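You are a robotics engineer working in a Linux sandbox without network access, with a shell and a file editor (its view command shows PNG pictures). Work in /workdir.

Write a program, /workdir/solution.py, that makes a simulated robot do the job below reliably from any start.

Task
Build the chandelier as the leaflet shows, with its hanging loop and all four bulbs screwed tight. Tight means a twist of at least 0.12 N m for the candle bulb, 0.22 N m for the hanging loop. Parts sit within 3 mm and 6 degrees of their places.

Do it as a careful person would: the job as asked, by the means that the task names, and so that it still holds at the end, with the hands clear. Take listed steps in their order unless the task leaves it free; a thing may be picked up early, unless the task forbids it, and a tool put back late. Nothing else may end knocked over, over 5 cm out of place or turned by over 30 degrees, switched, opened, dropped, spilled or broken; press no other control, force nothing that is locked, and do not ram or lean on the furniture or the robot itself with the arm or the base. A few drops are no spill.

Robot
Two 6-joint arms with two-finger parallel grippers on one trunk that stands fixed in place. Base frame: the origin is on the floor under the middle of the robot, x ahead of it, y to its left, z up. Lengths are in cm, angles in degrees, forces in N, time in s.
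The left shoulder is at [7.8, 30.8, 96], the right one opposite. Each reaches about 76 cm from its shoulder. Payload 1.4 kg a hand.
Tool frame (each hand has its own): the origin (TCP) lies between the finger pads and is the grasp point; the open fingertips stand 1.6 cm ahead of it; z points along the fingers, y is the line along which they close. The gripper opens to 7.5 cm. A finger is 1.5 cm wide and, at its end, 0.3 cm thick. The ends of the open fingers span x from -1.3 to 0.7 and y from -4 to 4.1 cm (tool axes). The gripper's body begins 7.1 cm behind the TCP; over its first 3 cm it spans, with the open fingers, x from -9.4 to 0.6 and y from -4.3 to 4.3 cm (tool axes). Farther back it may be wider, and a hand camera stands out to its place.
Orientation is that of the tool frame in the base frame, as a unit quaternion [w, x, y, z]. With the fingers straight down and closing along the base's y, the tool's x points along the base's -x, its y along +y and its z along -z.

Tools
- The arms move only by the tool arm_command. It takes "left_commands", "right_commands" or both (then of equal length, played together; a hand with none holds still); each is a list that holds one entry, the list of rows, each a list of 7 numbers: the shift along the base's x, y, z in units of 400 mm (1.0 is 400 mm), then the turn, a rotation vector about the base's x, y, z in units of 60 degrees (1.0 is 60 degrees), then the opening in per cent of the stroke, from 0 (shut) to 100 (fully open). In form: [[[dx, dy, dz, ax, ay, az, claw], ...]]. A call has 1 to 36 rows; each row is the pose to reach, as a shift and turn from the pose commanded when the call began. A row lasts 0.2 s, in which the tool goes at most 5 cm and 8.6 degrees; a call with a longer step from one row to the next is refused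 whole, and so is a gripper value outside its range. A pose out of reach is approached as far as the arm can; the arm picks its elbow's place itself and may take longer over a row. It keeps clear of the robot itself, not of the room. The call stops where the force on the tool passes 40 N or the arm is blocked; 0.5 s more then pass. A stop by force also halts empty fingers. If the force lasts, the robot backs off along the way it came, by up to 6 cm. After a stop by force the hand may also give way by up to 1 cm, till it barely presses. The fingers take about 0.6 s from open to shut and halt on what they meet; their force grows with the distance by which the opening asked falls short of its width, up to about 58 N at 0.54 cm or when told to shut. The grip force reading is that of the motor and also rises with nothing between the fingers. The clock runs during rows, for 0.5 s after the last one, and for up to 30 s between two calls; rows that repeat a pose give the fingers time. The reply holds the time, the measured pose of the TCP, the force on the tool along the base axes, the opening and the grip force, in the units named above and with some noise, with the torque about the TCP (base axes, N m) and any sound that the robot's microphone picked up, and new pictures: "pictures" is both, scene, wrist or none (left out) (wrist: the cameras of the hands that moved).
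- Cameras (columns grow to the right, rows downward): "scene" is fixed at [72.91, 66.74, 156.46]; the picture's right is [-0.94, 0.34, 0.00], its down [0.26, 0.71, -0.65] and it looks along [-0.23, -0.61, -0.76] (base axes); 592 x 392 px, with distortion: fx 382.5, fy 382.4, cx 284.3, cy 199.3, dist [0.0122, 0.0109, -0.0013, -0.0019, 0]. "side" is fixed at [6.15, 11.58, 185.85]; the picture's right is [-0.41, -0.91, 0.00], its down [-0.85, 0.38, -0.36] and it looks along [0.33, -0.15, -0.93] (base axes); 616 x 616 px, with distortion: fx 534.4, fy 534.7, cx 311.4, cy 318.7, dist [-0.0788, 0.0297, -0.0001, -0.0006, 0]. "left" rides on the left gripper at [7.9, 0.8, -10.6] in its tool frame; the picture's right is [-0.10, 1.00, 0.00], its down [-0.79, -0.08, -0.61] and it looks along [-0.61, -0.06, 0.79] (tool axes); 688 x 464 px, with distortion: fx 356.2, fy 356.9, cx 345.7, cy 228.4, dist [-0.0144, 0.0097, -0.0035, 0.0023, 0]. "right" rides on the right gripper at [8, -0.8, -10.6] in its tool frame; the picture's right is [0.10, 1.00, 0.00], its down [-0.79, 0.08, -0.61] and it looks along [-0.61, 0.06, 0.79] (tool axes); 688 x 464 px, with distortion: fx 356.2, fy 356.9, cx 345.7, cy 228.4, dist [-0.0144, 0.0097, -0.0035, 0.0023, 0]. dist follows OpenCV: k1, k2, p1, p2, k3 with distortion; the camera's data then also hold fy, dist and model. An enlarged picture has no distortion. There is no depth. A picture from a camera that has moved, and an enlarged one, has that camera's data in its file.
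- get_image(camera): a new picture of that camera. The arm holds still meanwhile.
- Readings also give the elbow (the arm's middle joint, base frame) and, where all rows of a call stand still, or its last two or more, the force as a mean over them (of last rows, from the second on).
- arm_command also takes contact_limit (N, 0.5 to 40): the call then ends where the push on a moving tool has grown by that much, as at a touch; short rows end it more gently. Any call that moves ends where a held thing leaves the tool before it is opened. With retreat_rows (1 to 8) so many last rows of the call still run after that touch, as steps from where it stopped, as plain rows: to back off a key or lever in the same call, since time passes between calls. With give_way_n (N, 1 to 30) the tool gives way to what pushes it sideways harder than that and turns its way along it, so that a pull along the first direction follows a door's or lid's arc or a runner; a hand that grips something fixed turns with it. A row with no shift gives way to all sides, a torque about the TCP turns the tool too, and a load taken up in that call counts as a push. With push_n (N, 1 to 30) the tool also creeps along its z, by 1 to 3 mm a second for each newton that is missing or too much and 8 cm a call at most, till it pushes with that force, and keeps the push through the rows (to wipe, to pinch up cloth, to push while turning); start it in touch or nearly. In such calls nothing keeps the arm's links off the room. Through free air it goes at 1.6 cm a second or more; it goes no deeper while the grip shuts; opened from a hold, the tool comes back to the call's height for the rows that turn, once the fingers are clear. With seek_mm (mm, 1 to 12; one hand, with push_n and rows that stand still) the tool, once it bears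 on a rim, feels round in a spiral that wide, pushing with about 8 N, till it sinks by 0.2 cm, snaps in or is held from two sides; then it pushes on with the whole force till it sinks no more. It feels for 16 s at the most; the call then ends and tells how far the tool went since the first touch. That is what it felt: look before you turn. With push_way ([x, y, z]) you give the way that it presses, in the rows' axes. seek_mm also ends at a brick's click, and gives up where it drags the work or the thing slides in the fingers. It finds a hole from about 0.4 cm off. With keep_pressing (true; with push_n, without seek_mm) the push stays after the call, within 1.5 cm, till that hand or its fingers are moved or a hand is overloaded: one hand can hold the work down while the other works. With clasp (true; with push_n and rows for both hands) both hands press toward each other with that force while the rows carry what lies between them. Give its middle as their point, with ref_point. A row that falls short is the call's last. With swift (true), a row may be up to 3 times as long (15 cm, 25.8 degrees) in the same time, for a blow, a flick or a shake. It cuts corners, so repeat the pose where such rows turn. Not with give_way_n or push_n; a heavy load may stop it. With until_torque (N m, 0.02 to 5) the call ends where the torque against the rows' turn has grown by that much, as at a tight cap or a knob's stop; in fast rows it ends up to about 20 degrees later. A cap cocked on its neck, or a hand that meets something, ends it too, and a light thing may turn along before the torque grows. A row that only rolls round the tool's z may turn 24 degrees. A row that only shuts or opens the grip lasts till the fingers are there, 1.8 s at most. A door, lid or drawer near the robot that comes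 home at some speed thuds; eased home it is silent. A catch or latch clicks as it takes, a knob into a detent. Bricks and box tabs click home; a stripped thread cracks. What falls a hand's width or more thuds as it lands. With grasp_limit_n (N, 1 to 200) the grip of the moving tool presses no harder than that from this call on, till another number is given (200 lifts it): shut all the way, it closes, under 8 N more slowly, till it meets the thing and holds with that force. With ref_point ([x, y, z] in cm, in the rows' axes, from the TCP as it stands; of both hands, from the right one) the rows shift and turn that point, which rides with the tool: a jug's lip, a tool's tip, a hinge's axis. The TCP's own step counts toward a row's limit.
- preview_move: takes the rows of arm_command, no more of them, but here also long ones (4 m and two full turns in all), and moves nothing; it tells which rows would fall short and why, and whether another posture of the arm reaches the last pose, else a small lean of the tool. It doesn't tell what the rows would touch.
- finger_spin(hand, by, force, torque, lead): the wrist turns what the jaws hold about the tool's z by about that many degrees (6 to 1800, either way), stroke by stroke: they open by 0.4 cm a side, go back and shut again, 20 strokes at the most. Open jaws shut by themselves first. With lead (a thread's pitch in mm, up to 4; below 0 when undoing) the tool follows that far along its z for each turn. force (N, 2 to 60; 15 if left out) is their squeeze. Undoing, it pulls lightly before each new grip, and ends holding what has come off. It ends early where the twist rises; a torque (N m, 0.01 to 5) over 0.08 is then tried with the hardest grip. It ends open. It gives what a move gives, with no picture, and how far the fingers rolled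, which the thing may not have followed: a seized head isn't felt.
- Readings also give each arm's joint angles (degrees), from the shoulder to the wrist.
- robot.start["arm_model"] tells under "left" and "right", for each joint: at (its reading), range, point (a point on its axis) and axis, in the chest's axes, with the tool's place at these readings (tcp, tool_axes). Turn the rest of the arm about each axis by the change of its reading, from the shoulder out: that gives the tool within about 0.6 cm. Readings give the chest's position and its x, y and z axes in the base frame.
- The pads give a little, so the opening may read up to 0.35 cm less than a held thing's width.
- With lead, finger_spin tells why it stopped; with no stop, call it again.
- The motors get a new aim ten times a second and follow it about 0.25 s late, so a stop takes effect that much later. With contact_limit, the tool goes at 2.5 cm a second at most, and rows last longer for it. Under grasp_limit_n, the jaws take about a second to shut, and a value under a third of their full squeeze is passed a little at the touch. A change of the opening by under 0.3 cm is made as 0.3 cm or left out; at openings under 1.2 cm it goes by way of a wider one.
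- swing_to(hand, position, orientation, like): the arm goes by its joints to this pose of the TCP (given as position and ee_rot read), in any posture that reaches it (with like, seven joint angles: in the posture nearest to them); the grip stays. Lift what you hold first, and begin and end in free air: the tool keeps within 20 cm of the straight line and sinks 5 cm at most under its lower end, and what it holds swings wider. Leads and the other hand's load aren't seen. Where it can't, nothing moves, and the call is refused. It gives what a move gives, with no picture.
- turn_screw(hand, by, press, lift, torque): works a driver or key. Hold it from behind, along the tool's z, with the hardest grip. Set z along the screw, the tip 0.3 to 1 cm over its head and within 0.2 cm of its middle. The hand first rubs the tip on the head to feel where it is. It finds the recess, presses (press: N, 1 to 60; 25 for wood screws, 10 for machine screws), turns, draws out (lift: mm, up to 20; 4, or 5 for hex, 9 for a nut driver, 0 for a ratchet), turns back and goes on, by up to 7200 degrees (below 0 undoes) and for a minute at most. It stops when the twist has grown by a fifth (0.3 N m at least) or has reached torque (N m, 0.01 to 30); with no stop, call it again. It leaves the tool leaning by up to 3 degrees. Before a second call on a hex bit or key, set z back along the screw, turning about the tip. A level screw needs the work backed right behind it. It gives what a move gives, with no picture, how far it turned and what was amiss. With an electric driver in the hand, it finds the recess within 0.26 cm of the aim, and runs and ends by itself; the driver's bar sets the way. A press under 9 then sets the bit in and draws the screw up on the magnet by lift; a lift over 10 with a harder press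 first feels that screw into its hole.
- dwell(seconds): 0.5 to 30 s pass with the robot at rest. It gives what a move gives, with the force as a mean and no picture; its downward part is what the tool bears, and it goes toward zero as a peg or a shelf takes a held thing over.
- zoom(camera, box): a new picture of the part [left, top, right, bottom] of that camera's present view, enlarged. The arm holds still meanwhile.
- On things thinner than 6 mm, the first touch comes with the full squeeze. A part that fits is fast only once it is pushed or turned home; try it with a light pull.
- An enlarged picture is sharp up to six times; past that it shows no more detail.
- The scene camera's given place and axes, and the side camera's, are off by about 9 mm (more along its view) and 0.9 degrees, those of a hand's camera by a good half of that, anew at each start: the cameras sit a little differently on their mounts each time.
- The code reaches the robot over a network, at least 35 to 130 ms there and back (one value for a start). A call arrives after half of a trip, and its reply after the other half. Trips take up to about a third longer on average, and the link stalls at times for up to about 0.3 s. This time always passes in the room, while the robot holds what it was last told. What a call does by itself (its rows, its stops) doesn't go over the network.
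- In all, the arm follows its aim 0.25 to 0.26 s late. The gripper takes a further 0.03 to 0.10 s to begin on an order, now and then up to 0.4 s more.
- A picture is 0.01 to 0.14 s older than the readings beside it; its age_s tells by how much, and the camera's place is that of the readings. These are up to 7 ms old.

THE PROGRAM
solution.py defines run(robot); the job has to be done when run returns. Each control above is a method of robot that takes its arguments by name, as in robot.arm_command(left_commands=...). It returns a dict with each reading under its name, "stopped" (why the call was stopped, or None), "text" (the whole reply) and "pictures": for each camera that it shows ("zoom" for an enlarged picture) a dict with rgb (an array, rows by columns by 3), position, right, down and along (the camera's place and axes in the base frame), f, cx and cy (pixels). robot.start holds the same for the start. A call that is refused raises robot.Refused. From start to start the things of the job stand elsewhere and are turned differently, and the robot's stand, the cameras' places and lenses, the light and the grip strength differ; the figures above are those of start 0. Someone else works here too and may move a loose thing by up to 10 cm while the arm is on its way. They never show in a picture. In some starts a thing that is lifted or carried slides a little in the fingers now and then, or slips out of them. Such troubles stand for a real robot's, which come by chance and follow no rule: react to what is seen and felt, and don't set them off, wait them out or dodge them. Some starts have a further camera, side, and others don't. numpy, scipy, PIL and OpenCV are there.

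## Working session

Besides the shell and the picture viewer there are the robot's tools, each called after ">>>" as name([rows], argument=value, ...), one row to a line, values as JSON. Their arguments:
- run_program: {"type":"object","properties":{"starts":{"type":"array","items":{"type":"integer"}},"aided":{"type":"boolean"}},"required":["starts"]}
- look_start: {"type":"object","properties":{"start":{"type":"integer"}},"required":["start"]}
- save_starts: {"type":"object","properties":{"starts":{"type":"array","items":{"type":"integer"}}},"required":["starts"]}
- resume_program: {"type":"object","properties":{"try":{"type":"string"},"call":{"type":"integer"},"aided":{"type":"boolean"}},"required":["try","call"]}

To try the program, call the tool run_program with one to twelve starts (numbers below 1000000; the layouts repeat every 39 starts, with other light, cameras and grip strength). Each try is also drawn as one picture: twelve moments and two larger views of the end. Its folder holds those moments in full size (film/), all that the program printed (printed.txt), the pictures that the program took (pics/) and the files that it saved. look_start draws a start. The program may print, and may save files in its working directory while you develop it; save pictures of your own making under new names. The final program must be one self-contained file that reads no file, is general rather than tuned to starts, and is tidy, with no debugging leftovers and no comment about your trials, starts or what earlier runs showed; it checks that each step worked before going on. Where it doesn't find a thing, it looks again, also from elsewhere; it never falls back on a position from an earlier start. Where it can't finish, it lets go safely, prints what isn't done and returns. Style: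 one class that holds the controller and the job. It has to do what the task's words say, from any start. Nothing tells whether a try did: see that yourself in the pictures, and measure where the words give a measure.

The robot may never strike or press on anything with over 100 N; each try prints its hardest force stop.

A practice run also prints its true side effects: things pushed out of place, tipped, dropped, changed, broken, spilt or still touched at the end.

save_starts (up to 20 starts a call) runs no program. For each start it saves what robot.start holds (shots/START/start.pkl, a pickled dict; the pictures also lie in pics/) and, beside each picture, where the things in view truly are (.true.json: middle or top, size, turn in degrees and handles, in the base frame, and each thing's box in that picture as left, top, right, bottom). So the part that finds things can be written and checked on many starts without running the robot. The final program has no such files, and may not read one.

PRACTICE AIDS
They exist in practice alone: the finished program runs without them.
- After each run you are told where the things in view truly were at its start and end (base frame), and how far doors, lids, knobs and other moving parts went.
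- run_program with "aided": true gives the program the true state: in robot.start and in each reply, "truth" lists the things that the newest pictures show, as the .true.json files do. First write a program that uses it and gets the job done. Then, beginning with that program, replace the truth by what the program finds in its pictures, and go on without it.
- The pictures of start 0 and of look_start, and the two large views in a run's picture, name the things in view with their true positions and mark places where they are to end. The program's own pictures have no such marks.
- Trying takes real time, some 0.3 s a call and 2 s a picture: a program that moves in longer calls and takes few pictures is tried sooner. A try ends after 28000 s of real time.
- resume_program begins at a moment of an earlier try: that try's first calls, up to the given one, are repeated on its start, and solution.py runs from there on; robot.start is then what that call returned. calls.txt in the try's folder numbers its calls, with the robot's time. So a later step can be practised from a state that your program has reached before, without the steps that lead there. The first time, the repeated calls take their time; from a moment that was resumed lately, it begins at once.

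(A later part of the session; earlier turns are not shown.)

>>> run_program(starts=[361,362,363,364,365,366,367,368,369,370,371,372], aided=true)

```text
start 361: the program ran to its end; ended at 879 s after 459 calls; force stops 0; side effects: none; picture: runs/040_start361/film.png
truly, at the start (base frame, cm): chandelier hub middle [53.2, 10.8, 83.2], turned 167.0 degrees; chandelier arm middle [28.5, 25.9, 80.7], turned 90.0 degrees; candle cup middle [50.6, 41.7, 74.8], turned -127.0 degrees; candle sleeve middle [32.7, -2.4, 76.6], turned 13.0 degrees; chandelier arm middle [33.7, 25.9, 80.7], turned 90.0 degrees; candle cup middle [74.2, 44.7, 74.8], turned -65.0 degrees; candle sleeve middle [31.1, 3.3, 76.6], turned 124.0 degrees; chandelier arm middle [38.9, 25.9, 80.7], turned 90.0 degrees; candle cup middle [43.4, -1.8, 74.8], turned -128.0 degrees; candle sleeve middle [47.1, -16.6, 76.6], turned -117.0 degrees; chandelier arm middle [44.1, 25.9, 80.7], turned 90.0 degrees; candle cup middle [64.2, 28.7, 74.8], turned -64.0 degrees; candle sleeve middle [55.7, -30.6, 76.6], turned 3.0 degrees; hub cover middle [32.0, -38.5, 75.5], turned -90.0 degrees; oak column middle [60.9, -39.1, 77.9], turned 34.0 degrees; brass collar middle [52.8, -18.5, 74.8], turned 92.0 degrees
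truly, at the end (base frame, cm): chandelier hub middle [33.0, 1.9, 83.2], turned 135.0 degrees; chandelier arm middle [38.6, -3.7, 80.1], turned -44.0 degrees; candle cup middle [24.1, 10.7, 80.4], turned -142.0 degrees; candle sleeve middle [41.8, -40.0, 76.6], turned -75.0 degrees; chandelier arm middle [27.3, 7.5, 80.1], turned 136.0 degrees; candle cup middle [74.2, 44.7, 74.8], turned -65.0 degrees; candle sleeve middle [24.0, 10.6, 83.4], turned -50.0 degrees; chandelier arm middle [38.5, 7.5, 80.1], turned 45.0 degrees; candle cup middle [41.8, -6.9, 80.4], turned -7.0 degrees; candle sleeve middle [41.9, -6.8, 83.4], turned -84.0 degrees; chandelier arm middle [27.4, -3.8, 80.1], turned -135.0 degrees; candle cup middle [64.2, 28.7, 74.8], turned -64.0 degrees; candle sleeve middle [55.7, -30.6, 76.6], turned 3.0 degrees; hub cover middle [33.0, 1.8, 80.3], turned -62.0 degrees; oak column middle [33.0, 1.9, 85.7], turned 104.0 degrees; brass collar middle [33.0, 1.9, 90.4], turned 152.0 degrees
STEP arm True at call 225
STEP hub cover True at call 247
STEP oak column True at call 268
Setback: the right arm was stopped: stopped in row 6 (right hand): the held thing left the tool; the commanded pose is now the measured one.
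STEP brass collar True at call 299
Setback: TEST drop of hanging loop.
STEP hanging loop True at call 343
Setback: TEST drop of candle cup.
STEP candle cup True at call 396
Setback: TEST drop of candle sleeve.
Setback: TEST drop of candle sleeve.
STEP candle sleeve True at call 459
calls 459 cpu 114 MB 362 seated 12

start 362: the program ran to its end; ended at 1565 s after 561 calls; force stops 0; side effects: none; picture: runs/040_start362/film.png
truly, at the start (base frame, cm): chandelier hub middle [44.6, 8.0, 83.2], turned -15.0 degrees; chandelier arm middle [28.5, 35.9, 80.7], turned 90.0 degrees; candle cup middle [60.2, 45.0, 74.8], turned 9.0 degrees; candle sleeve middle [61.4, 6.9, 76.6], turned 130.0 degrees; chandelier arm middle [33.7, 35.9, 80.7], turned 90.0 degrees; candle cup middle [34.5, 51.8, 74.8], turned -16.0 degrees; candle sleeve middle [41.3, -4.0, 76.6], turned 174.0 degrees; chandelier arm middle [38.9, 35.9, 80.7], turned 90.0 degrees; candle cup middle [58.6, 27.6, 74.8], turned 50.0 degrees; candle sleeve middle [33.2, -39.4, 76.6], turned 120.0 degrees; chandelier arm middle [44.1, 35.9, 80.7], turned 90.0 degrees; candle cup middle [61.0, 16.1, 74.8], turned -174.0 degrees; candle sleeve middle [55.0, 13.0, 76.6], turned -90.0 degrees; hub cover middle [49.8, -27.7, 75.5], turned 100.0 degrees; oak column middle [26.9, 8.8, 77.9], turned -112.0 degrees; brass collar middle [39.0, -22.0, 74.8], turned -65.0 degrees
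truly, at the end (base frame, cm): chandelier hub middle [33.0, 13.3, 83.2], turned -47.0 degrees; chandelier arm middle [27.4, 35.8, 80.7], turned 91.0 degrees; candle cup middle [60.2, 45.0, 74.8], turned 9.0 degrees; candle sleeve middle [61.4, 6.9, 76.6], turned 130.0 degrees; chandelier arm middle [38.4, 7.5, 80.1], turned -47.0 degrees; candle cup middle [34.5, 51.8, 74.8], turned -16.0 degrees; candle sleeve middle [41.3, -4.0, 76.6], turned 174.0 degrees; chandelier arm middle [38.9, 18.7, 80.1], turned 43.0 degrees; candle cup middle [58.6, 27.6, 74.8], turned 50.0 degrees; candle sleeve middle [33.2, -39.4, 76.6], turned 120.0 degrees; chandelier arm middle [27.6, 19.0, 80.1], turned 134.0 degrees; candle cup middle [61.0, 16.1, 74.8], turned -174.0 degrees; candle sleeve middle [55.0, 13.0, 76.6], turned -90.0 degrees; hub cover middle [33.0, 13.3, 80.3], turned 128.0 degrees; oak column middle [27.9, 57.8, 77.9], turned 83.0 degrees; brass collar middle [39.0, -22.0, 74.8], turned -65.0 degrees
Setback: TEST drop of arm.
Setback: TEST drop of arm.
Setback: the arm is not where it was.
Setback: the arm does not go onto its seat.
Setback: the arm is not where it was.
Setback: the arm is not where it was.
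Setback: the next arm is not to be found.
Setback: the next arm is not to be found.
Setback: the arm is not where it was.
Setback: the arm is not where it was.
STEP arm False at call 535
STEP hub cover True at call 560
Traceback (most recent call last):
  File "solution.py", line 1274, in send
    stopped = self.call("arm_command", **{hand + "_commands": [rows]}, **options)["stopped"]
              ~~~~~~~~~^^^^^^^^^^^^^^^^^^^^^^^^^^^^^^^^^^^^^^^^^^^^^^^^^^^^^^^^^^
  File "solution.py", line 2576, in _c
    if s.n>560: raise RuntimeError('enough')
                ^^^^^^^^^^^^^^^^^^^^^^^^^^^^
RuntimeError: enough
calls 561 cpu 512 MB 367 seated 4

start 363: the program ran to its end; ended at 896 s after 452 calls; force stops 0; side effects: none; picture: runs/040_start363/film.png
truly, at the start (base frame, cm): chandelier hub middle [48.2, 1.7, 83.2], turned -24.0 degrees; chandelier arm middle [33.5, 30.9, 80.7], turned 90.0 degrees; candle cup middle [59.3, 48.7, 74.8], turned -76.0 degrees; candle sleeve middle [46.1, -23.6, 76.6], turned -6.0 degrees; chandelier arm middle [38.7, 30.9, 80.7], turned 90.0 degrees; candle cup middle [32.5, 44.1, 74.8], turned -110.0 degrees; candle sleeve middle [58.2, -13.7, 76.6], turned -178.0 degrees; chandelier arm middle [43.9, 30.9, 80.7], turned 90.0 degrees; candle cup middle [55.8, 23.1, 74.8], turned 180.0 degrees; candle sleeve middle [55.3, -40.5, 76.6], turned 132.0 degrees; chandelier arm middle [49.1, 30.9, 80.7], turned 90.0 degrees; candle cup middle [58.4, 32.1, 74.8], turned 69.0 degrees; candle sleeve middle [53.9, -29.0, 76.6], turned -53.0 degrees; hub cover middle [33.4, -4.6, 75.5], turned -100.0 degrees; oak column middle [59.3, -22.0, 77.9], turned -26.0 degrees; brass collar middle [40.8, -38.5,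 74.8], turned 97.0 degrees
truly, at the end (base frame, cm): chandelier hub middle [38.3, 4.5, 83.2], turned -45.0 degrees; chandelier arm middle [32.7, 10.1, 80.1], turned 135.0 degrees; candle cup middle [47.0, -4.3, 80.4], turned -107.0 degrees; candle sleeve middle [29.3, -4.4, 83.4], turned -97.0 degrees; chandelier arm middle [43.9, 10.1, 80.1], turned 45.0 degrees; candle cup middle [29.4, -4.3, 80.4], turned 115.0 degrees; candle sleeve middle [58.2, -13.7, 76.6], turned -178.0 degrees; chandelier arm middle [32.6, -1.1, 80.1], turned -135.0 degrees; candle cup middle [55.8, 23.1, 74.8], turned 180.0 degrees; candle sleeve middle [47.2, -4.2, 83.4], turned 166.0 degrees; chandelier arm middle [43.9, -1.1, 80.1], turned -45.0 degrees; candle cup middle [58.4, 32.1, 74.8], turned 69.0 degrees; candle sleeve middle [57.0, -28.9, 75.2], turned -89.0 degrees; hub cover middle [38.2, 4.4, 80.3], turned -14.0 degrees; oak column middle [38.2, 4.5, 85.7], turned 5.0 degrees; brass collar middle [38.2, 4.4, 90.4], turned 172.0 degrees
Setback: the hub cover is not where it was.
Setback: TEST drop of arm.
STEP arm True at call 235
STEP hub cover True at call 256
Setback: TEST drop of oak column.
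STEP oak column True at call 288
Setback: TEST drop of brass collar.
STEP brass collar True at call 320
STEP hanging loop True at call 339
STEP candle cup True at call 387
Setback: TEST drop of candle sleeve.
Setback: TEST drop of candle sleeve.
STEP candle sleeve True at call 452
calls 452 cpu 127 MB 362 seated 12

start 364: the program ran to its end; ended at 1629 s after 561 calls; force stops 0; side effects: none; picture: runs/040_start364/film.png
truly, at the start (base frame, cm): chandelier hub middle [48.0, -4.0, 83.2], turned -17.0 degrees; chandelier arm middle [23.5, 15.9, 80.7], turned 90.0 degrees; candle cup middle [61.2, 25.9, 74.8], turned -160.0 degrees; candle sleeve middle [37.1, -6.8, 76.6], turned 150.0 degrees; chandelier arm middle [28.7, 15.9, 80.7], turned 90.0 degrees; candle cup middle [48.1, 24.4, 74.8], turned 125.0 degrees; candle sleeve middle [52.3, -29.6, 76.6], turned 41.0 degrees; chandelier arm middle [33.9, 15.9, 80.7], turned 90.0 degrees; candle cup middle [33.0, 30.6, 74.8], turned -129.0 degrees; candle sleeve middle [68.2, -45.7, 76.6], turned 117.0 degrees; chandelier arm middle [39.1, 15.9, 80.7], turned 90.0 degrees; candle cup middle [59.0, 9.5, 74.8], turned 178.0 degrees; candle sleeve middle [59.0, -18.0, 76.6], turned 32.0 degrees; hub cover middle [49.7, -59.8, 75.5], turned 157.0 degrees; oak column middle [54.1, -39.4, 77.9], turned 67.0 degrees; brass collar middle [44.7, -22.6, 74.8], turned 28.0 degrees
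truly, at the end (base frame, cm): chandelier hub middle [33.6, -6.4, 83.2], turned -47.0 degrees; chandelier arm middle [28.1, -0.6, 80.1], turned 134.0 degrees; candle cup middle [61.2, 25.9, 74.8], turned -160.0 degrees; candle sleeve middle [40.0, -30.5, 76.6], turned -30.0 degrees; chandelier arm middle [36.2, 33.2, 76.1], turned -174.0 degrees; candle cup middle [48.1, 24.4, 74.8], turned 125.0 degrees; candle sleeve middle [52.3, -29.6, 76.6], turned 41.0 degrees; chandelier arm middle [39.0, -12.1, 80.1], turned -46.0 degrees; candle cup middle [35.4, 30.6, 74.8], turned -137.0 degrees; candle sleeve middle [68.2, -45.7, 76.6], turned 117.0 degrees; chandelier arm middle [39.3, -0.9, 80.1], turned 44.0 degrees; candle cup middle [59.0, 9.5, 74.8], turned 178.0 degrees; candle sleeve middle [59.0, -18.0, 76.6], turned 32.0 degrees; hub cover middle [33.6, -6.4, 80.3], turned -55.0 degrees; oak column middle [33.5, -6.4, 85.7], turned 123.0 degrees; brass collar middle [33.5, -6.4, 90.4], turned 101.0 degrees
Setback: TEST drop of arm.
Setback: the left arm was stopped: stopped in row 8 (left hand): the held thing left the tool; the commanded pose is now the measured one.
Setback: the next arm is not to be found.
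Setback: the next arm is not to be found.
Setback: the next arm is not to be found.
Setback: the next arm is not to be found.
Setback: the next arm is not to be found.
STEP arm False at call 457
Setback: TEST drop of hub cover.
STEP hub cover True at call 493
Setback: TEST drop of oak column.
STEP oak column True at call 526
Setback: TEST drop of brass collar.
STEP brass collar True at call 557
Traceback (most recent call last):
  File "solution.py", line 1274, in send
    stopped = self.call("arm_command", **{hand + "_commands": [rows]}, **options)["stopped"]
              ~~~~~~~~~^^^^^^^^^^^^^^^^^^^^^^^^^^^^^^^^^^^^^^^^^^^^^^^^^^^^^^^^^^
  File "solution.py", line 2576, in _c
    if s.n>560: raise RuntimeError('enough')
                ^^^^^^^^^^^^^^^^^^^^^^^^^^^^
RuntimeError: enough
calls 561 cpu 548 MB 364 seated 6

start 365: the program ran to its end; ended at 1538 s after 561 calls; force stops 0; side effects: lamp cup2 is still touched; picture: runs/040_start365/film.png
truly, at the start (base frame, cm): chandelier hub middle [41.3, 8.9, 83.2], turned -100.0 degrees; chandelier arm middle [23.5, 35.9, 80.7], turned 90.0 degrees; candle cup middle [35.7, 55.1, 74.8], turned 109.0 degrees; candle sleeve middle [41.4, 26.0, 76.6], turned 19.0 degrees; chandelier arm middle [28.7, 35.9, 80.7], turned 90.0 degrees; candle cup middle [55.3, 36.0, 74.8], turned 102.0 degrees; candle sleeve middle [42.5, -26.2, 76.6], turned -96.0 degrees; chandelier arm middle [33.9, 35.9, 80.7], turned 90.0 degrees; candle cup middle [22.4, 53.7, 74.8], turned 86.0 degrees; candle sleeve middle [35.9, -7.8, 76.6], turned 37.0 degrees; chandelier arm middle [39.1, 35.9, 80.7], turned 90.0 degrees; candle cup middle [42.7, 20.0, 74.8], turned 94.0 degrees; candle sleeve middle [24.8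, -23.1, 76.6], turned 40.0 degrees; hub cover middle [36.4, -35.8, 75.5], turned 0.0 degrees; oak column middle [43.1, -3.9, 77.9], turned -57.0 degrees; brass collar middle [56.9, 7.4, 74.8], turned 89.0 degrees
truly, at the end (base frame, cm): chandelier hub middle [34.4, 10.6, 83.2], turned -89.0 degrees; chandelier arm middle [34.5, 2.7, 80.1], turned -89.0 degrees; candle cup middle [37.0, 58.3, 74.8], turned 93.0 degrees; candle sleeve middle [41.4, 26.0, 76.6], turned 19.0 degrees; chandelier arm middle [42.3, 10.8, 80.1], turned 2.0 degrees; candle cup middle [55.3, 36.0, 74.8], turned 102.0 degrees; candle sleeve middle [42.5, -26.2, 76.6], turned -96.0 degrees; chandelier arm middle [40.1, 52.1, 76.2], turned -163.0 degrees; candle cup middle [35.0, -2.3, 89.1], turned 27.0 degrees; candle sleeve middle [35.9, -7.8, 76.6], turned 37.0 degrees; chandelier arm middle [34.1, 18.5, 80.1], turned 92.0 degrees; candle cup middle [42.7, 20.0, 74.8], turned 94.0 degrees; candle sleeve middle [24.8, -23.1, 76.6], turned 40.0 degrees; hub cover middle [34.4, 10.6, 80.3], turned 79.0 degrees; oak column middle [34.3, 10.6, 85.7], turned -26.0 degrees; brass collar middle [34.4, 10.6, 90.4], turned 46.0 degrees
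Setback: TEST drop of arm.
Setback: the next arm is not to be found.
Setback: the next arm is not to be found.
Setback: the next arm is not to be found.
Setback: the next arm is not to be found.
Setback: the next arm is not to be found.
STEP arm False at call 434
Setback: TEST drop of hub cover.
STEP hub cover True at call 465
Setback: TEST drop of oak column.
STEP oak column True at call 496
Setback: TEST drop of brass collar.
STEP brass collar True at call 531
STEP hanging loop True at call 554
Traceback (most recent call last):
  File "solution.py", line 1402, in look
    picture = self.call("get_image", camera=hand)["pictures"][hand]
              ~~~~~~~~~^^^^^^^^^^^^^^^^^^^^^^^^^^
  File "solution.py", line 2576, in _c
    if s.n>560: raise RuntimeError('enough')
                ^^^^^^^^^^^^^^^^^^^^^^^^^^^^
RuntimeError: enough
calls 561 cpu 460 MB 363 seated 7

start 366: the program ran to its end; ended at 734 s after 405 calls; force stops 0; side effects: none; picture: runs/040_start366/film.png
truly, at the start (base frame, cm): chandelier hub middle [39.6, -10.6, 83.2], turned -120.0 degrees; chandelier arm middle [28.5, 15.9, 80.7], turned 90.0 degrees; candle cup middle [61.5, 26.6, 74.8], turned -123.0 degrees; candle sleeve middle [53.3, -6.6, 76.6], turned 127.0 degrees; chandelier arm middle [33.7, 15.9, 80.7], turned 90.0 degrees; candle cup middle [49.2, 31.4, 74.8], turned -9.0 degrees; candle sleeve middle [64.0, -35.1, 76.6], turned -138.0 degrees; chandelier arm middle [38.9, 15.9, 80.7], turned 90.0 degrees; candle cup middle [57.2, 12.6, 74.8], turned 178.0 degrees; candle sleeve middle [27.2, -18.6, 76.6], turned 139.0 degrees; chandelier arm middle [44.1, 15.9, 80.7], turned 90.0 degrees; candle cup middle [52.4, 2.9, 74.8], turned -53.0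 degrees; candle sleeve middle [32.2, -44.9, 76.6], turned -132.0 degrees; hub cover middle [42.9, -64.3, 75.5], turned -180.0 degrees; oak column middle [59.0, -42.7, 77.9], turned 23.0 degrees; brass collar middle [64.2, -3.0, 74.8], turned 57.0 degrees
truly, at the end (base frame, cm): chandelier hub middle [32.7, -5.1, 83.2], turned -136.0 degrees; chandelier arm middle [27.2, 0.7, 80.1], turned 134.0 degrees; candle cup middle [61.5, 26.6, 74.8], turned -123.0 degrees; candle sleeve middle [41.6, 3.7, 83.4], turned 69.0 degrees; chandelier arm middle [27.0, -10.6, 80.1], turned -136.0 degrees; candle cup middle [23.9, 4.0, 80.4], turned -57.0 degrees; candle sleeve middle [64.0, -35.1, 76.6], turned -138.0 degrees; chandelier arm middle [38.3, 0.5, 80.1], turned 45.0 degrees; candle cup middle [41.5, 3.8, 80.4], turned 148.0 degrees; candle sleeve middle [27.2, -18.6, 76.6], turned 139.0 degrees; chandelier arm middle [38.2, -10.8, 80.1], turned -46.0 degrees; candle cup middle [52.4, 2.9, 74.8], turned -53.0 degrees; candle sleeve middle [24.0, 3.9, 83.4], turned 3.0 degrees; hub cover middle [32.6, -5.1, 80.3], turned -90.0 degrees; oak column middle [32.7, -5.0, 85.7], turned 80.0 degrees; brass collar middle [32.6, -5.1, 90.4], turned 83.0 degrees
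STEP arm True at call 160
STEP hub cover True at call 193
STEP oak column True at call 218
Setback: TEST drop of brass collar.
STEP brass collar True at call 253
Setback: TEST drop of hanging loop.
STEP hanging loop True at call 284
Setback: TEST drop of candle cup.
STEP candle cup True at call 342
Setback: TEST drop of candle sleeve.
Setback: TEST drop of candle sleeve.
STEP candle sleeve True at call 405
calls 405 cpu 91 MB 363 seated 12

start 367: the program ran to its end; ended at 1607 s after 561 calls; force stops 0; side effects: lamp arm1 on the floor; lamp collar is still touched; picture: runs/040_start367/film.png
truly, at the start (base frame, cm): chandelier hub middle [52.4, 7.1, 83.2], turned 125.0 degrees; chandelier arm middle [33.5, 25.9, 80.7], turned 90.0 degrees; candle cup middle [43.2, 40.3, 74.8], turned -65.0 degrees; candle sleeve middle [50.9, -18.5, 76.6], turned 62.0 degrees; chandelier arm middle [38.7, 25.9, 80.7], turned 90.0 degrees; candle cup middle [52.3, 43.6, 74.8], turned -81.0 degrees; candle sleeve middle [62.7, -8.8, 76.6], turned -57.0 degrees; chandelier arm middle [43.9, 25.9, 80.7], turned 90.0 degrees; candle cup middle [61.5, 32.5, 74.8], turned 179.0 degrees; candle sleeve middle [51.1, -28.0, 76.6], turned 125.0 degrees; chandelier arm middle [49.1, 25.9, 80.7], turned 90.0 degrees; candle cup middle [71.5, 32.0, 74.8], turned -178.0 degrees; candle sleeve middle [33.3, -37.8, 76.6], turned -77.0 degrees; hub cover middle [49.2, -49.6, 75.5], turned -140.0 degrees; oak column middle [67.5, 2.0, 77.9], turned 15.0 degrees; brass collar middle [64.7, -39.1, 74.8], turned 82.0 degrees
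truly, at the end (base frame, cm): chandelier hub middle [38.3, 4.6, 83.2], turned 134.0 degrees; chandelier arm middle [32.9, 10.3, 80.1], turned 134.0 degrees; candle cup middle [43.2, 40.3, 74.8], turned -65.0 degrees; candle sleeve middle [50.9, -18.5, 76.6], turned 62.0 degrees; chandelier arm middle [23.9, 30.3, 1.0], turned -56.0 degrees; candle cup middle [52.3, 43.6, 74.8], turned -81.0 degrees; candle sleeve middle [62.7, -8.8, 76.6], turned -57.0 degrees; chandelier arm middle [43.9, -1.0, 80.1], turned -45.0 degrees; candle cup middle [61.5, 32.5, 74.8], turned 179.0 degrees; candle sleeve middle [51.1, -28.0, 76.6], turned 125.0 degrees; chandelier arm middle [44.0, 10.2, 80.1], turned 44.0 degrees; candle cup middle [71.5, 32.0, 74.8], turned -178.0 degrees; candle sleeve middle [33.3, -37.8, 76.6], turned -77.0 degrees; hub cover middle [38.3, 4.7, 80.3], turned -123.0 degrees; oak column middle [38.3, 4.7, 85.7], turned 37.0 degrees; brass collar middle [38.6, 4.5, 95.4], turned 111.0 degrees
Setback: TEST drop of arm.
Setback: the arm is not where it was.
Setback: the next arm is not to be found.
Setback: the next arm is not to be found.
Setback: the next arm is not to be found.
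Setback: the next arm is not to be found.
STEP arm False at call 481
STEP hub cover True at call 504
Setback: TEST drop of oak column.
STEP oak column True at call 540
Setback: TEST drop of brass collar.
Traceback (most recent call last):
  File "solution.py", line 1274, in send
    stopped = self.call("arm_command", **{hand + "_commands": [rows]}, **options)["stopped"]
              ~~~~~~~~~^^^^^^^^^^^^^^^^^^^^^^^^^^^^^^^^^^^^^^^^^^^^^^^^^^^^^^^^^^
  File "solution.py", line 2576, in _c
    if s.n>560: raise RuntimeError('enough')
                ^^^^^^^^^^^^^^^^^^^^^^^^^^^^
RuntimeError: enough
calls 561 cpu 538 MB 364 seated 5

start 368: the program ran to its end; ended at 1058 s after 521 calls; force stops 0; side effects: none; picture: runs/040_start368/film.png
truly, at the start (base frame, cm): chandelier hub middle [33.5, 7.7, 83.2], turned -25.0 degrees; chandelier arm middle [33.5, 25.9, 80.7], turned 90.0 degrees; candle cup middle [44.9, 44.8, 74.8], turned 71.0 degrees; candle sleeve middle [30.5, -3.4, 76.6], turned -33.0 degrees; chandelier arm middle [38.7, 25.9, 80.7], turned 90.0 degrees; candle cup middle [57.3, 12.7, 74.8], turned -122.0 degrees; candle sleeve middle [34.9, -12.4, 76.6], turned -14.0 degrees; chandelier arm middle [43.9, 25.9, 80.7], turned 90.0 degrees; candle cup middle [69.4, 18.7, 74.8], turned -20.0 degrees; candle sleeve middle [59.9, -23.4, 76.6], turned -41.0 degrees; chandelier arm middle [49.1, 25.9, 80.7], turned 90.0 degrees; candle cup middle [47.4, 11.0, 74.8], turned -42.0 degrees; candle sleeve middle [30.0, -36.7, 76.6], turned -81.0 degrees; hub cover middle [67.0, -40.6, 75.5], turned 34.0 degrees; oak column middle [41.9, -9.6, 77.9], turned 131.0 degrees; brass collar middle [35.5, -40.3, 74.8], turned -148.0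 degrees
truly, at the end (base frame, cm): chandelier hub middle [37.7, 1.7, 83.2], turned -45.0 degrees; chandelier arm middle [32.1, 7.3, 80.1], turned 135.0 degrees; candle cup middle [28.9, 10.7, 80.4], turned 43.0 degrees; candle sleeve middle [28.7, 10.6, 83.4], turned 68.0 degrees; chandelier arm middle [32.1, -3.9, 80.1], turned -135.0 degrees; candle cup middle [57.3, 12.7, 74.8], turned -122.0 degrees; candle sleeve middle [34.8, -12.2, 76.6], turned -14.0 degrees; chandelier arm middle [43.2, -4.0, 80.1], turned -46.0 degrees; candle cup middle [69.4, 18.7, 74.8], turned -20.0 degrees; candle sleeve middle [59.9, -23.4, 76.6], turned -41.0 degrees; chandelier arm middle [43.3, 7.3, 80.1], turned 45.0 degrees; candle cup middle [28.9, -7.1, 80.4], turned 94.0 degrees; candle sleeve middle [28.9, -7.1, 83.4], turned -158.0 degrees; hub cover middle [37.6, 1.7, 80.3], turned 80.0 degrees; oak column middle [37.6, 1.7, 85.7], turned 178.0 degrees; brass collar middle [37.6, 1.7, 90.4], turned -88.0 degrees
Setback: TEST drop of arm.
Setback: TEST drop of arm.
Setback: TEST drop of arm.
STEP arm True at call 280
STEP hub cover True at call 303
Setback: TEST drop of oak column.
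STEP oak column True at call 334
STEP brass collar True at call 355
Setback: TEST drop of hanging loop.
Setback: the hanging loop has moved.
Setback: the hanging loop has moved.
STEP hanging loop True at call 391
Setback: TEST drop of candle cup.
Setback: TEST drop of candle cup.
STEP candle cup True at call 454
Setback: TEST drop of candle sleeve.
Setback: TEST drop of candle sleeve.
STEP candle sleeve True at call 521
calls 521 cpu 168 MB 362 seated 12

start 369: the program ran to its end; ended at 831 s after 413 calls; force stops 0; side effects: none; picture: runs/040_start369/film.png
truly, at the start (base frame, cm): chandelier hub middle [46.4, 3.3, 83.2], turned -47.0 degrees; chandelier arm middle [23.5, 25.9, 80.7], turned 90.0 degrees; candle cup middle [54.4, 28.2, 74.8], turned -59.0 degrees; candle sleeve middle [54.2, -40.0, 76.6], turned -90.0 degrees; chandelier arm middle [28.7, 25.9, 80.7], turned 90.0 degrees; candle cup middle [53.4, 40.5, 74.8], turned 33.0 degrees; candle sleeve middle [41.7, -26.8, 76.6], turned 31.0 degrees; chandelier arm middle [33.9, 25.9, 80.7], turned 90.0 degrees; candle cup middle [40.2, 45.3, 74.8], turned -3.0 degrees; candle sleeve middle [34.9, -6.8, 76.6], turned 108.0 degrees; chandelier arm middle [39.1, 25.9, 80.7], turned 90.0 degrees; candle cup middle [31.7, 2.5, 74.8], turned 173.0 degrees; candle sleeve middle [42.0, -43.0, 76.6], turned 105.0 degrees; hub cover middle [30.9, -40.9, 75.5], turned 92.0 degrees; oak column middle [46.3, -7.8, 77.9], turned -178.0 degrees; brass collar middle [55.9, -32.4, 74.8], turned -171.0 degrees
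truly, at the end (base frame, cm): chandelier hub middle [31.7, 4.5, 83.2], turned -46.0 degrees; chandelier arm middle [26.2, 10.2, 80.1], turned 134.0 degrees; candle cup middle [54.4, 28.2, 74.8], turned -59.0 degrees; candle sleeve middle [40.6, 13.3, 83.4], turned -57.0 degrees; chandelier arm middle [37.2, -1.3, 80.1], turned -47.0 degrees; candle cup middle [53.4, 40.5, 74.8], turned 33.0 degrees; candle sleeve middle [41.7, -26.8, 76.6], turned 31.0 degrees; chandelier arm middle [37.3, 10.0, 80.1], turned 45.0 degrees; candle cup middle [23.1, 13.6, 80.4], turned -4.0 degrees; candle sleeve middle [23.0, 13.5, 83.4], turned -100.0 degrees; chandelier arm middle [26.0, -1.1, 80.1], turned -136.0 degrees; candle cup middle [40.4, 13.2, 80.4], turned 174.0 degrees; candle sleeve middle [42.0, -43.0, 76.6], turned 105.0 degrees; hub cover middle [31.7, 4.5, 80.3], turned 135.0 degrees; oak column middle [31.7, 4.5, 85.7], turned -136.0 degrees; brass collar middle [31.6, 4.4, 90.4], turned -157.0 degrees
Setback: the fingers do not get down beside the hanging loop.
STEP arm True at call 197
STEP hub cover True at call 223
STEP oak column True at call 246
STEP brass collar True at call 270
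Setback: TEST drop of hanging loop.
STEP hanging loop True at call 301
Setback: TEST drop of candle cup.
STEP candle cup True at call 356
Setback: TEST drop of candle sleeve.
STEP candle sleeve True at call 413
calls 413 cpu 121 MB 363 seated 12

start 370: the program ran to its end; ended at 870 s after 457 calls; force stops 0; side effects: none; picture: runs/040_start370/film.png
truly, at the start (base frame, cm): chandelier hub middle [29.8, -4.7, 83.2], turned 85.0 degrees; chandelier arm middle [23.5, 20.9, 80.7], turned 90.0 degrees; candle cup middle [24.7, 8.1, 74.8], turned -35.0 degrees; candle sleeve middle [22.5, -35.3, 76.6], turned -121.0 degrees; chandelier arm middle [28.7, 20.9, 80.7], turned 90.0 degrees; candle cup middle [33.1, 37.5, 74.8], turned 122.0 degrees; candle sleeve middle [39.3, 3.1, 76.6], turned -98.0 degrees; chandelier arm middle [33.9, 20.9, 80.7], turned 90.0 degrees; candle cup middle [70.9, 22.9, 74.8], turned 27.0 degrees; candle sleeve middle [51.4, -41.3, 76.6], turned 93.0 degrees; chandelier arm middle [39.1, 20.9, 80.7], turned 90.0 degrees; candle cup middle [50.0, -5.8, 74.8], turned -10.0 degrees; candle sleeve middle [32.7, -15.2, 76.6], turned 103.0 degrees; hub cover middle [25.7, -52.1, 75.5], turned 154.0 degrees; oak column middle [53.1, 3.6, 77.9], turned -161.0 degrees; brass collar middle [37.7, -23.6, 74.8], turned 48.0 degrees
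truly, at the end (base frame, cm): chandelier hub middle [34.1, -0.7, 83.2], turned 44.0 degrees; chandelier arm middle [28.7, 5.0, 80.1], turned 134.0 degrees; candle cup middle [43.2, 7.9, 80.4], turned 22.0 degrees; candle sleeve middle [22.5, -35.3, 76.6], turned -121.0 degrees; chandelier arm middle [39.8, 4.7, 80.1], turned 44.0 degrees; candle cup middle [33.1, 37.5, 74.8], turned 122.0 degrees; candle sleeve middle [48.3, 11.0, 75.2], turned 0.0 degrees; chandelier arm middle [28.4, -6.3, 80.1], turned -136.0 degrees; candle cup middle [70.9, 22.9, 74.8], turned 27.0 degrees; candle sleeve middle [25.0, -9.5, 83.4], turned 80.0 degrees; chandelier arm middle [39.5, -6.4, 80.1], turned -46.0 degrees; candle cup middle [25.1, -9.5, 80.4], turned -130.0 degrees; candle sleeve middle [43.0, 7.9, 83.4], turned 117.0 degrees; hub cover middle [34.1, -0.8, 80.3], turned 123.0 degrees; oak column middle [34.1, -0.8, 85.7], turned -119.0 degrees; brass collar middle [34.1, -0.8, 90.4], turned 79.0 degrees
STEP arm True at call 197
Setback: TEST drop of hub cover.
STEP hub cover True at call 230
Setback: TEST drop of oak column.
STEP oak column True at call 261
Setback: TEST drop of brass collar.
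STEP brass collar True at call 291
Setback: TEST drop of hanging loop.
STEP hanging loop True at call 324
Setback: TEST drop of candle cup.
Setback: the candle cup is not where it was.
Setback: the candle cup is not where it was.
STEP candle cup True at call 389
Setback: TEST drop of candle sleeve.
Setback: TEST drop of candle sleeve.
STEP candle sleeve True at call 457
calls 457 cpu 107 MB 363 seated 12

start 371: the program ran to its end; ended at 958 s after 507 calls; force stops 0; side effects: none; picture: runs/040_start371/film.png
truly, at the start (base frame, cm): chandelier hub middle [46.3, 14.3, 83.2], turned -99.0 degrees; chandelier arm middle [28.5, 30.9, 80.7], turned 90.0 degrees; candle cup middle [29.7, 46.4, 74.8], turned -175.0 degrees; candle sleeve middle [42.2, -26.9, 76.6], turned 93.0 degrees; chandelier arm middle [33.7, 30.9, 80.7], turned 90.0 degrees; candle cup middle [31.7, 15.8, 74.8], turned -155.0 degrees; candle sleeve middle [61.5, -31.2, 76.6], turned 169.0 degrees; chandelier arm middle [38.9, 30.9, 80.7], turned 90.0 degrees; candle cup middle [53.6, 32.8, 74.8], turned -66.0 degrees; candle sleeve middle [44.7, -10.6, 76.6], turned 57.0 degrees; chandelier arm middle [44.1, 30.9, 80.7], turned 90.0 degrees; candle cup middle [43.8, 1.8, 74.8], turned 17.0 degrees; candle sleeve middle [42.7, -40.9, 76.6], turned -169.0 degrees; hub cover middle [30.7, -30.9, 75.5], turned -143.0 degrees; oak column middle [49.4, -21.6, 77.9], turned -116.0 degrees; brass collar middle [50.2, -15.1, 74.8], turned 2.0 degrees
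truly, at the end (base frame, cm): chandelier hub middle [33.7, 2.7, 83.2], turned -137.0 degrees; chandelier arm middle [39.5, 8.0, 80.1], turned 42.0 degrees; candle cup middle [42.9, 11.1, 80.4], turned 107.0 degrees; candle sleeve middle [42.1, -6.5, 83.4], turned 152.0 degrees; chandelier arm middle [39.1, -3.1, 80.1], turned -47.0 degrees; candle cup middle [31.7, 15.8, 74.8], turned -155.0 degrees; candle sleeve middle [42.9, 11.0, 83.4], turned -131.0 degrees; chandelier arm middle [27.8, -2.8, 80.1], turned -137.0 degrees; candle cup middle [53.6, 32.8, 74.8], turned -66.0 degrees; candle sleeve middle [44.7, -10.6, 76.6], turned 57.0 degrees; chandelier arm middle [28.3, 8.5, 80.1], turned 133.0 degrees; candle cup middle [42.2, -6.4, 80.4], turned -139.0 degrees; candle sleeve middle [46.2, -41.2, 75.2], turned -97.0 degrees; hub cover middle [33.7, 2.7, 80.3], turned -116.0 degrees; oak column middle [33.7, 2.6, 85.7], turned -147.0 degrees; brass collar middle [33.7, 2.6, 90.4], turned -75.0 degrees
Setback: the candle cup is not where it was.
Setback: the candle cup is not where it was.
Setback: TEST drop of arm.
STEP arm True at call 220
STEP hub cover True at call 246
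STEP oak column True at call 269
Setback: TEST drop of brass collar.
STEP brass collar True at call 299
Setback: TEST drop of hanging loop.
Setback: the hanging loop does not go onto its seat.
STEP hanging loop True at call 391
STEP candle cup True at call 434
Setback: TEST drop of candle sleeve.
Setback: TEST drop of candle sleeve.
STEP candle sleeve True at call 507
calls 507 cpu 138 MB 363 seated 12

start 372: the program ran to its end; ended at 871 s after 441 calls; force stops 0; side effects: none; picture: runs/040_start372/film.png
truly, at the start (base frame, cm): chandelier hub middle [39.5, -14.6, 83.2], turned -179.0 degrees; chandelier arm middle [33.5, 20.9, 80.7], turned 90.0 degrees; candle cup middle [42.4, 36.6, 74.8], turned -33.0 degrees; candle sleeve middle [75.5, -39.9, 76.6], turned -155.0 degrees; chandelier arm middle [38.7, 20.9, 80.7], turned 90.0 degrees; candle cup middle [61.8, 35.9, 74.8], turned 26.0 degrees; candle sleeve middle [61.3, -13.4, 76.6], turned -17.0 degrees; chandelier arm middle [43.9, 20.9, 80.7], turned 90.0 degrees; candle cup middle [45.6, 2.5, 74.8], turned 145.0 degrees; candle sleeve middle [50.8, -17.6, 76.6], turned -176.0 degrees; chandelier arm middle [49.1, 20.9, 80.7], turned 90.0 degrees; candle cup middle [37.0, 3.5, 74.8], turned -111.0 degrees; candle sleeve middle [51.9, -36.4, 76.6], turned -144.0 degrees; hub cover middle [35.9, -44.8, 75.5], turned 132.0 degrees; oak column middle [69.0, -38.8, 77.9], turned 174.0 degrees; brass collar middle [64.8, -33.0, 74.8], turned -96.0 degrees
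truly, at the end (base frame, cm): chandelier hub middle [38.2, -0.2, 83.2], turned -133.0 degrees; chandelier arm middle [32.4, 5.3, 80.1], turned 136.0 degrees; candle cup middle [42.4, 36.6, 74.8], turned -33.0 degrees; candle sleeve middle [75.5, -39.9, 76.6], turned -155.0 degrees; chandelier arm middle [32.7, -5.9, 80.1], turned -133.0 degrees; candle cup middle [61.8, 35.9, 74.8], turned 26.0 degrees; candle sleeve middle [61.3, -13.4, 76.6], turned -17.0 degrees; chandelier arm middle [43.6, 5.6, 80.1], turned 47.0 degrees; candle cup middle [29.1, 8.5, 80.4], turned 55.0 degrees; candle sleeve middle [47.3, -8.6, 83.4], turned -175.0 degrees; chandelier arm middle [43.9, -5.6, 80.1], turned -43.0 degrees; candle cup middle [47.3, -8.6, 80.4], turned 23.0 degrees; candle sleeve middle [29.0, 8.4, 83.4], turned -160.0 degrees; hub cover middle [38.1, -0.2, 80.3], turned 150.0 degrees; oak column middle [38.2, -0.2, 85.7], turned 162.0 degrees; brass collar middle [38.2, -0.2, 90.4], turned -92.0 degrees
STEP arm True at call 210
Setback: TEST drop of hub cover.
STEP hub cover True at call 244
Setback: TEST drop of oak column.
STEP oak column True at call 275
Setback: TEST drop of brass collar.
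STEP brass collar True at call 305
Setback: TEST drop of hanging loop.
STEP hanging loop True at call 335
Setback: TEST drop of candle cup.
STEP candle cup True at call 388
Setback: TEST drop of candle sleeve.
STEP candle sleeve True at call 441
calls 441 cpu 105 MB 367 seated 12
```

```bash
cd /workdir; ls; ls src dev runs | head -120; wc -l src/*
```

```text
dev
pics
runs
shots
solution.py
src
src_025
src_026
src_027
src_030
src_031
src_037
src_039
src_old
start0
dev:
CAL.pkl
P.json
P2.json
__pycache__
base.py
bl.sh
bs.py
build.py
cal1.pkl
cal1.py
cal1b.pkl
cal2.py
cal3.py
cal4.py
col1.py
d1.py
e1.py
e10.py
e11.py
e12.py
e13.py
e14.py
e2.py
e3.py
e4.py
e5.py
e6.py
e7.py
e8.py
e9.py
ease.py
ed.py
exp1.py
exp2.py
exp3.py
exp4.py
fl.sh
fr1.py
h1.py
h2.py
h3.py
hb.py
hb2.py
k1.py
k2.py
kin0.py
lag1.py
lag10.py
lag2.py
lag3.py
lag4.py
lag5.py
lag6.py
lag7.py
lag8.py
lag9.py
lg.sh
lib.py
m1.png
m1.py
m2.png
m2.py
m3.py
meas1.pkl
meas1.py
mid_032_start32_813.pkl
mid_032_start38_631.pkl
mid_033_start187_106.pkl
mk.py
mock.py
mont.py
plot.py
rp.py
rs.sh
s1.py
sd1.py
shapes0.py
sk.py
st.py
survey.pkl
sv.py
sw.py
t1.py
t10.py
t11.py
t12.py
t13.py
t14.py
t15.py
t16.py
t2.py
t3.py
t4.py
t5.py
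t6.py
t7.py
t8.py
t9.py
tail.py
tq.py
truth.py
tw.py
tz.py
ud.py
v1.py
v2.py
v3.py
v4.py
vis.py
x1.py

runs:
002_start0
004_start0
005_start0
005_start11
005_start6
006_start0
007_start0
    85 src/a_geom.py
   189 src/b_shape.py
   215 src/c_see.py
   127 src/d_arm.py
   181 src/e_parts.py
   281 src/f_map.py
   133 src/g_room.py
   179 src/h_control.py
   278 src/i_look.py
   263 src/j_plan.py
   341 src/k_skills.py
   159 src/l_job.py
  2431 total
```

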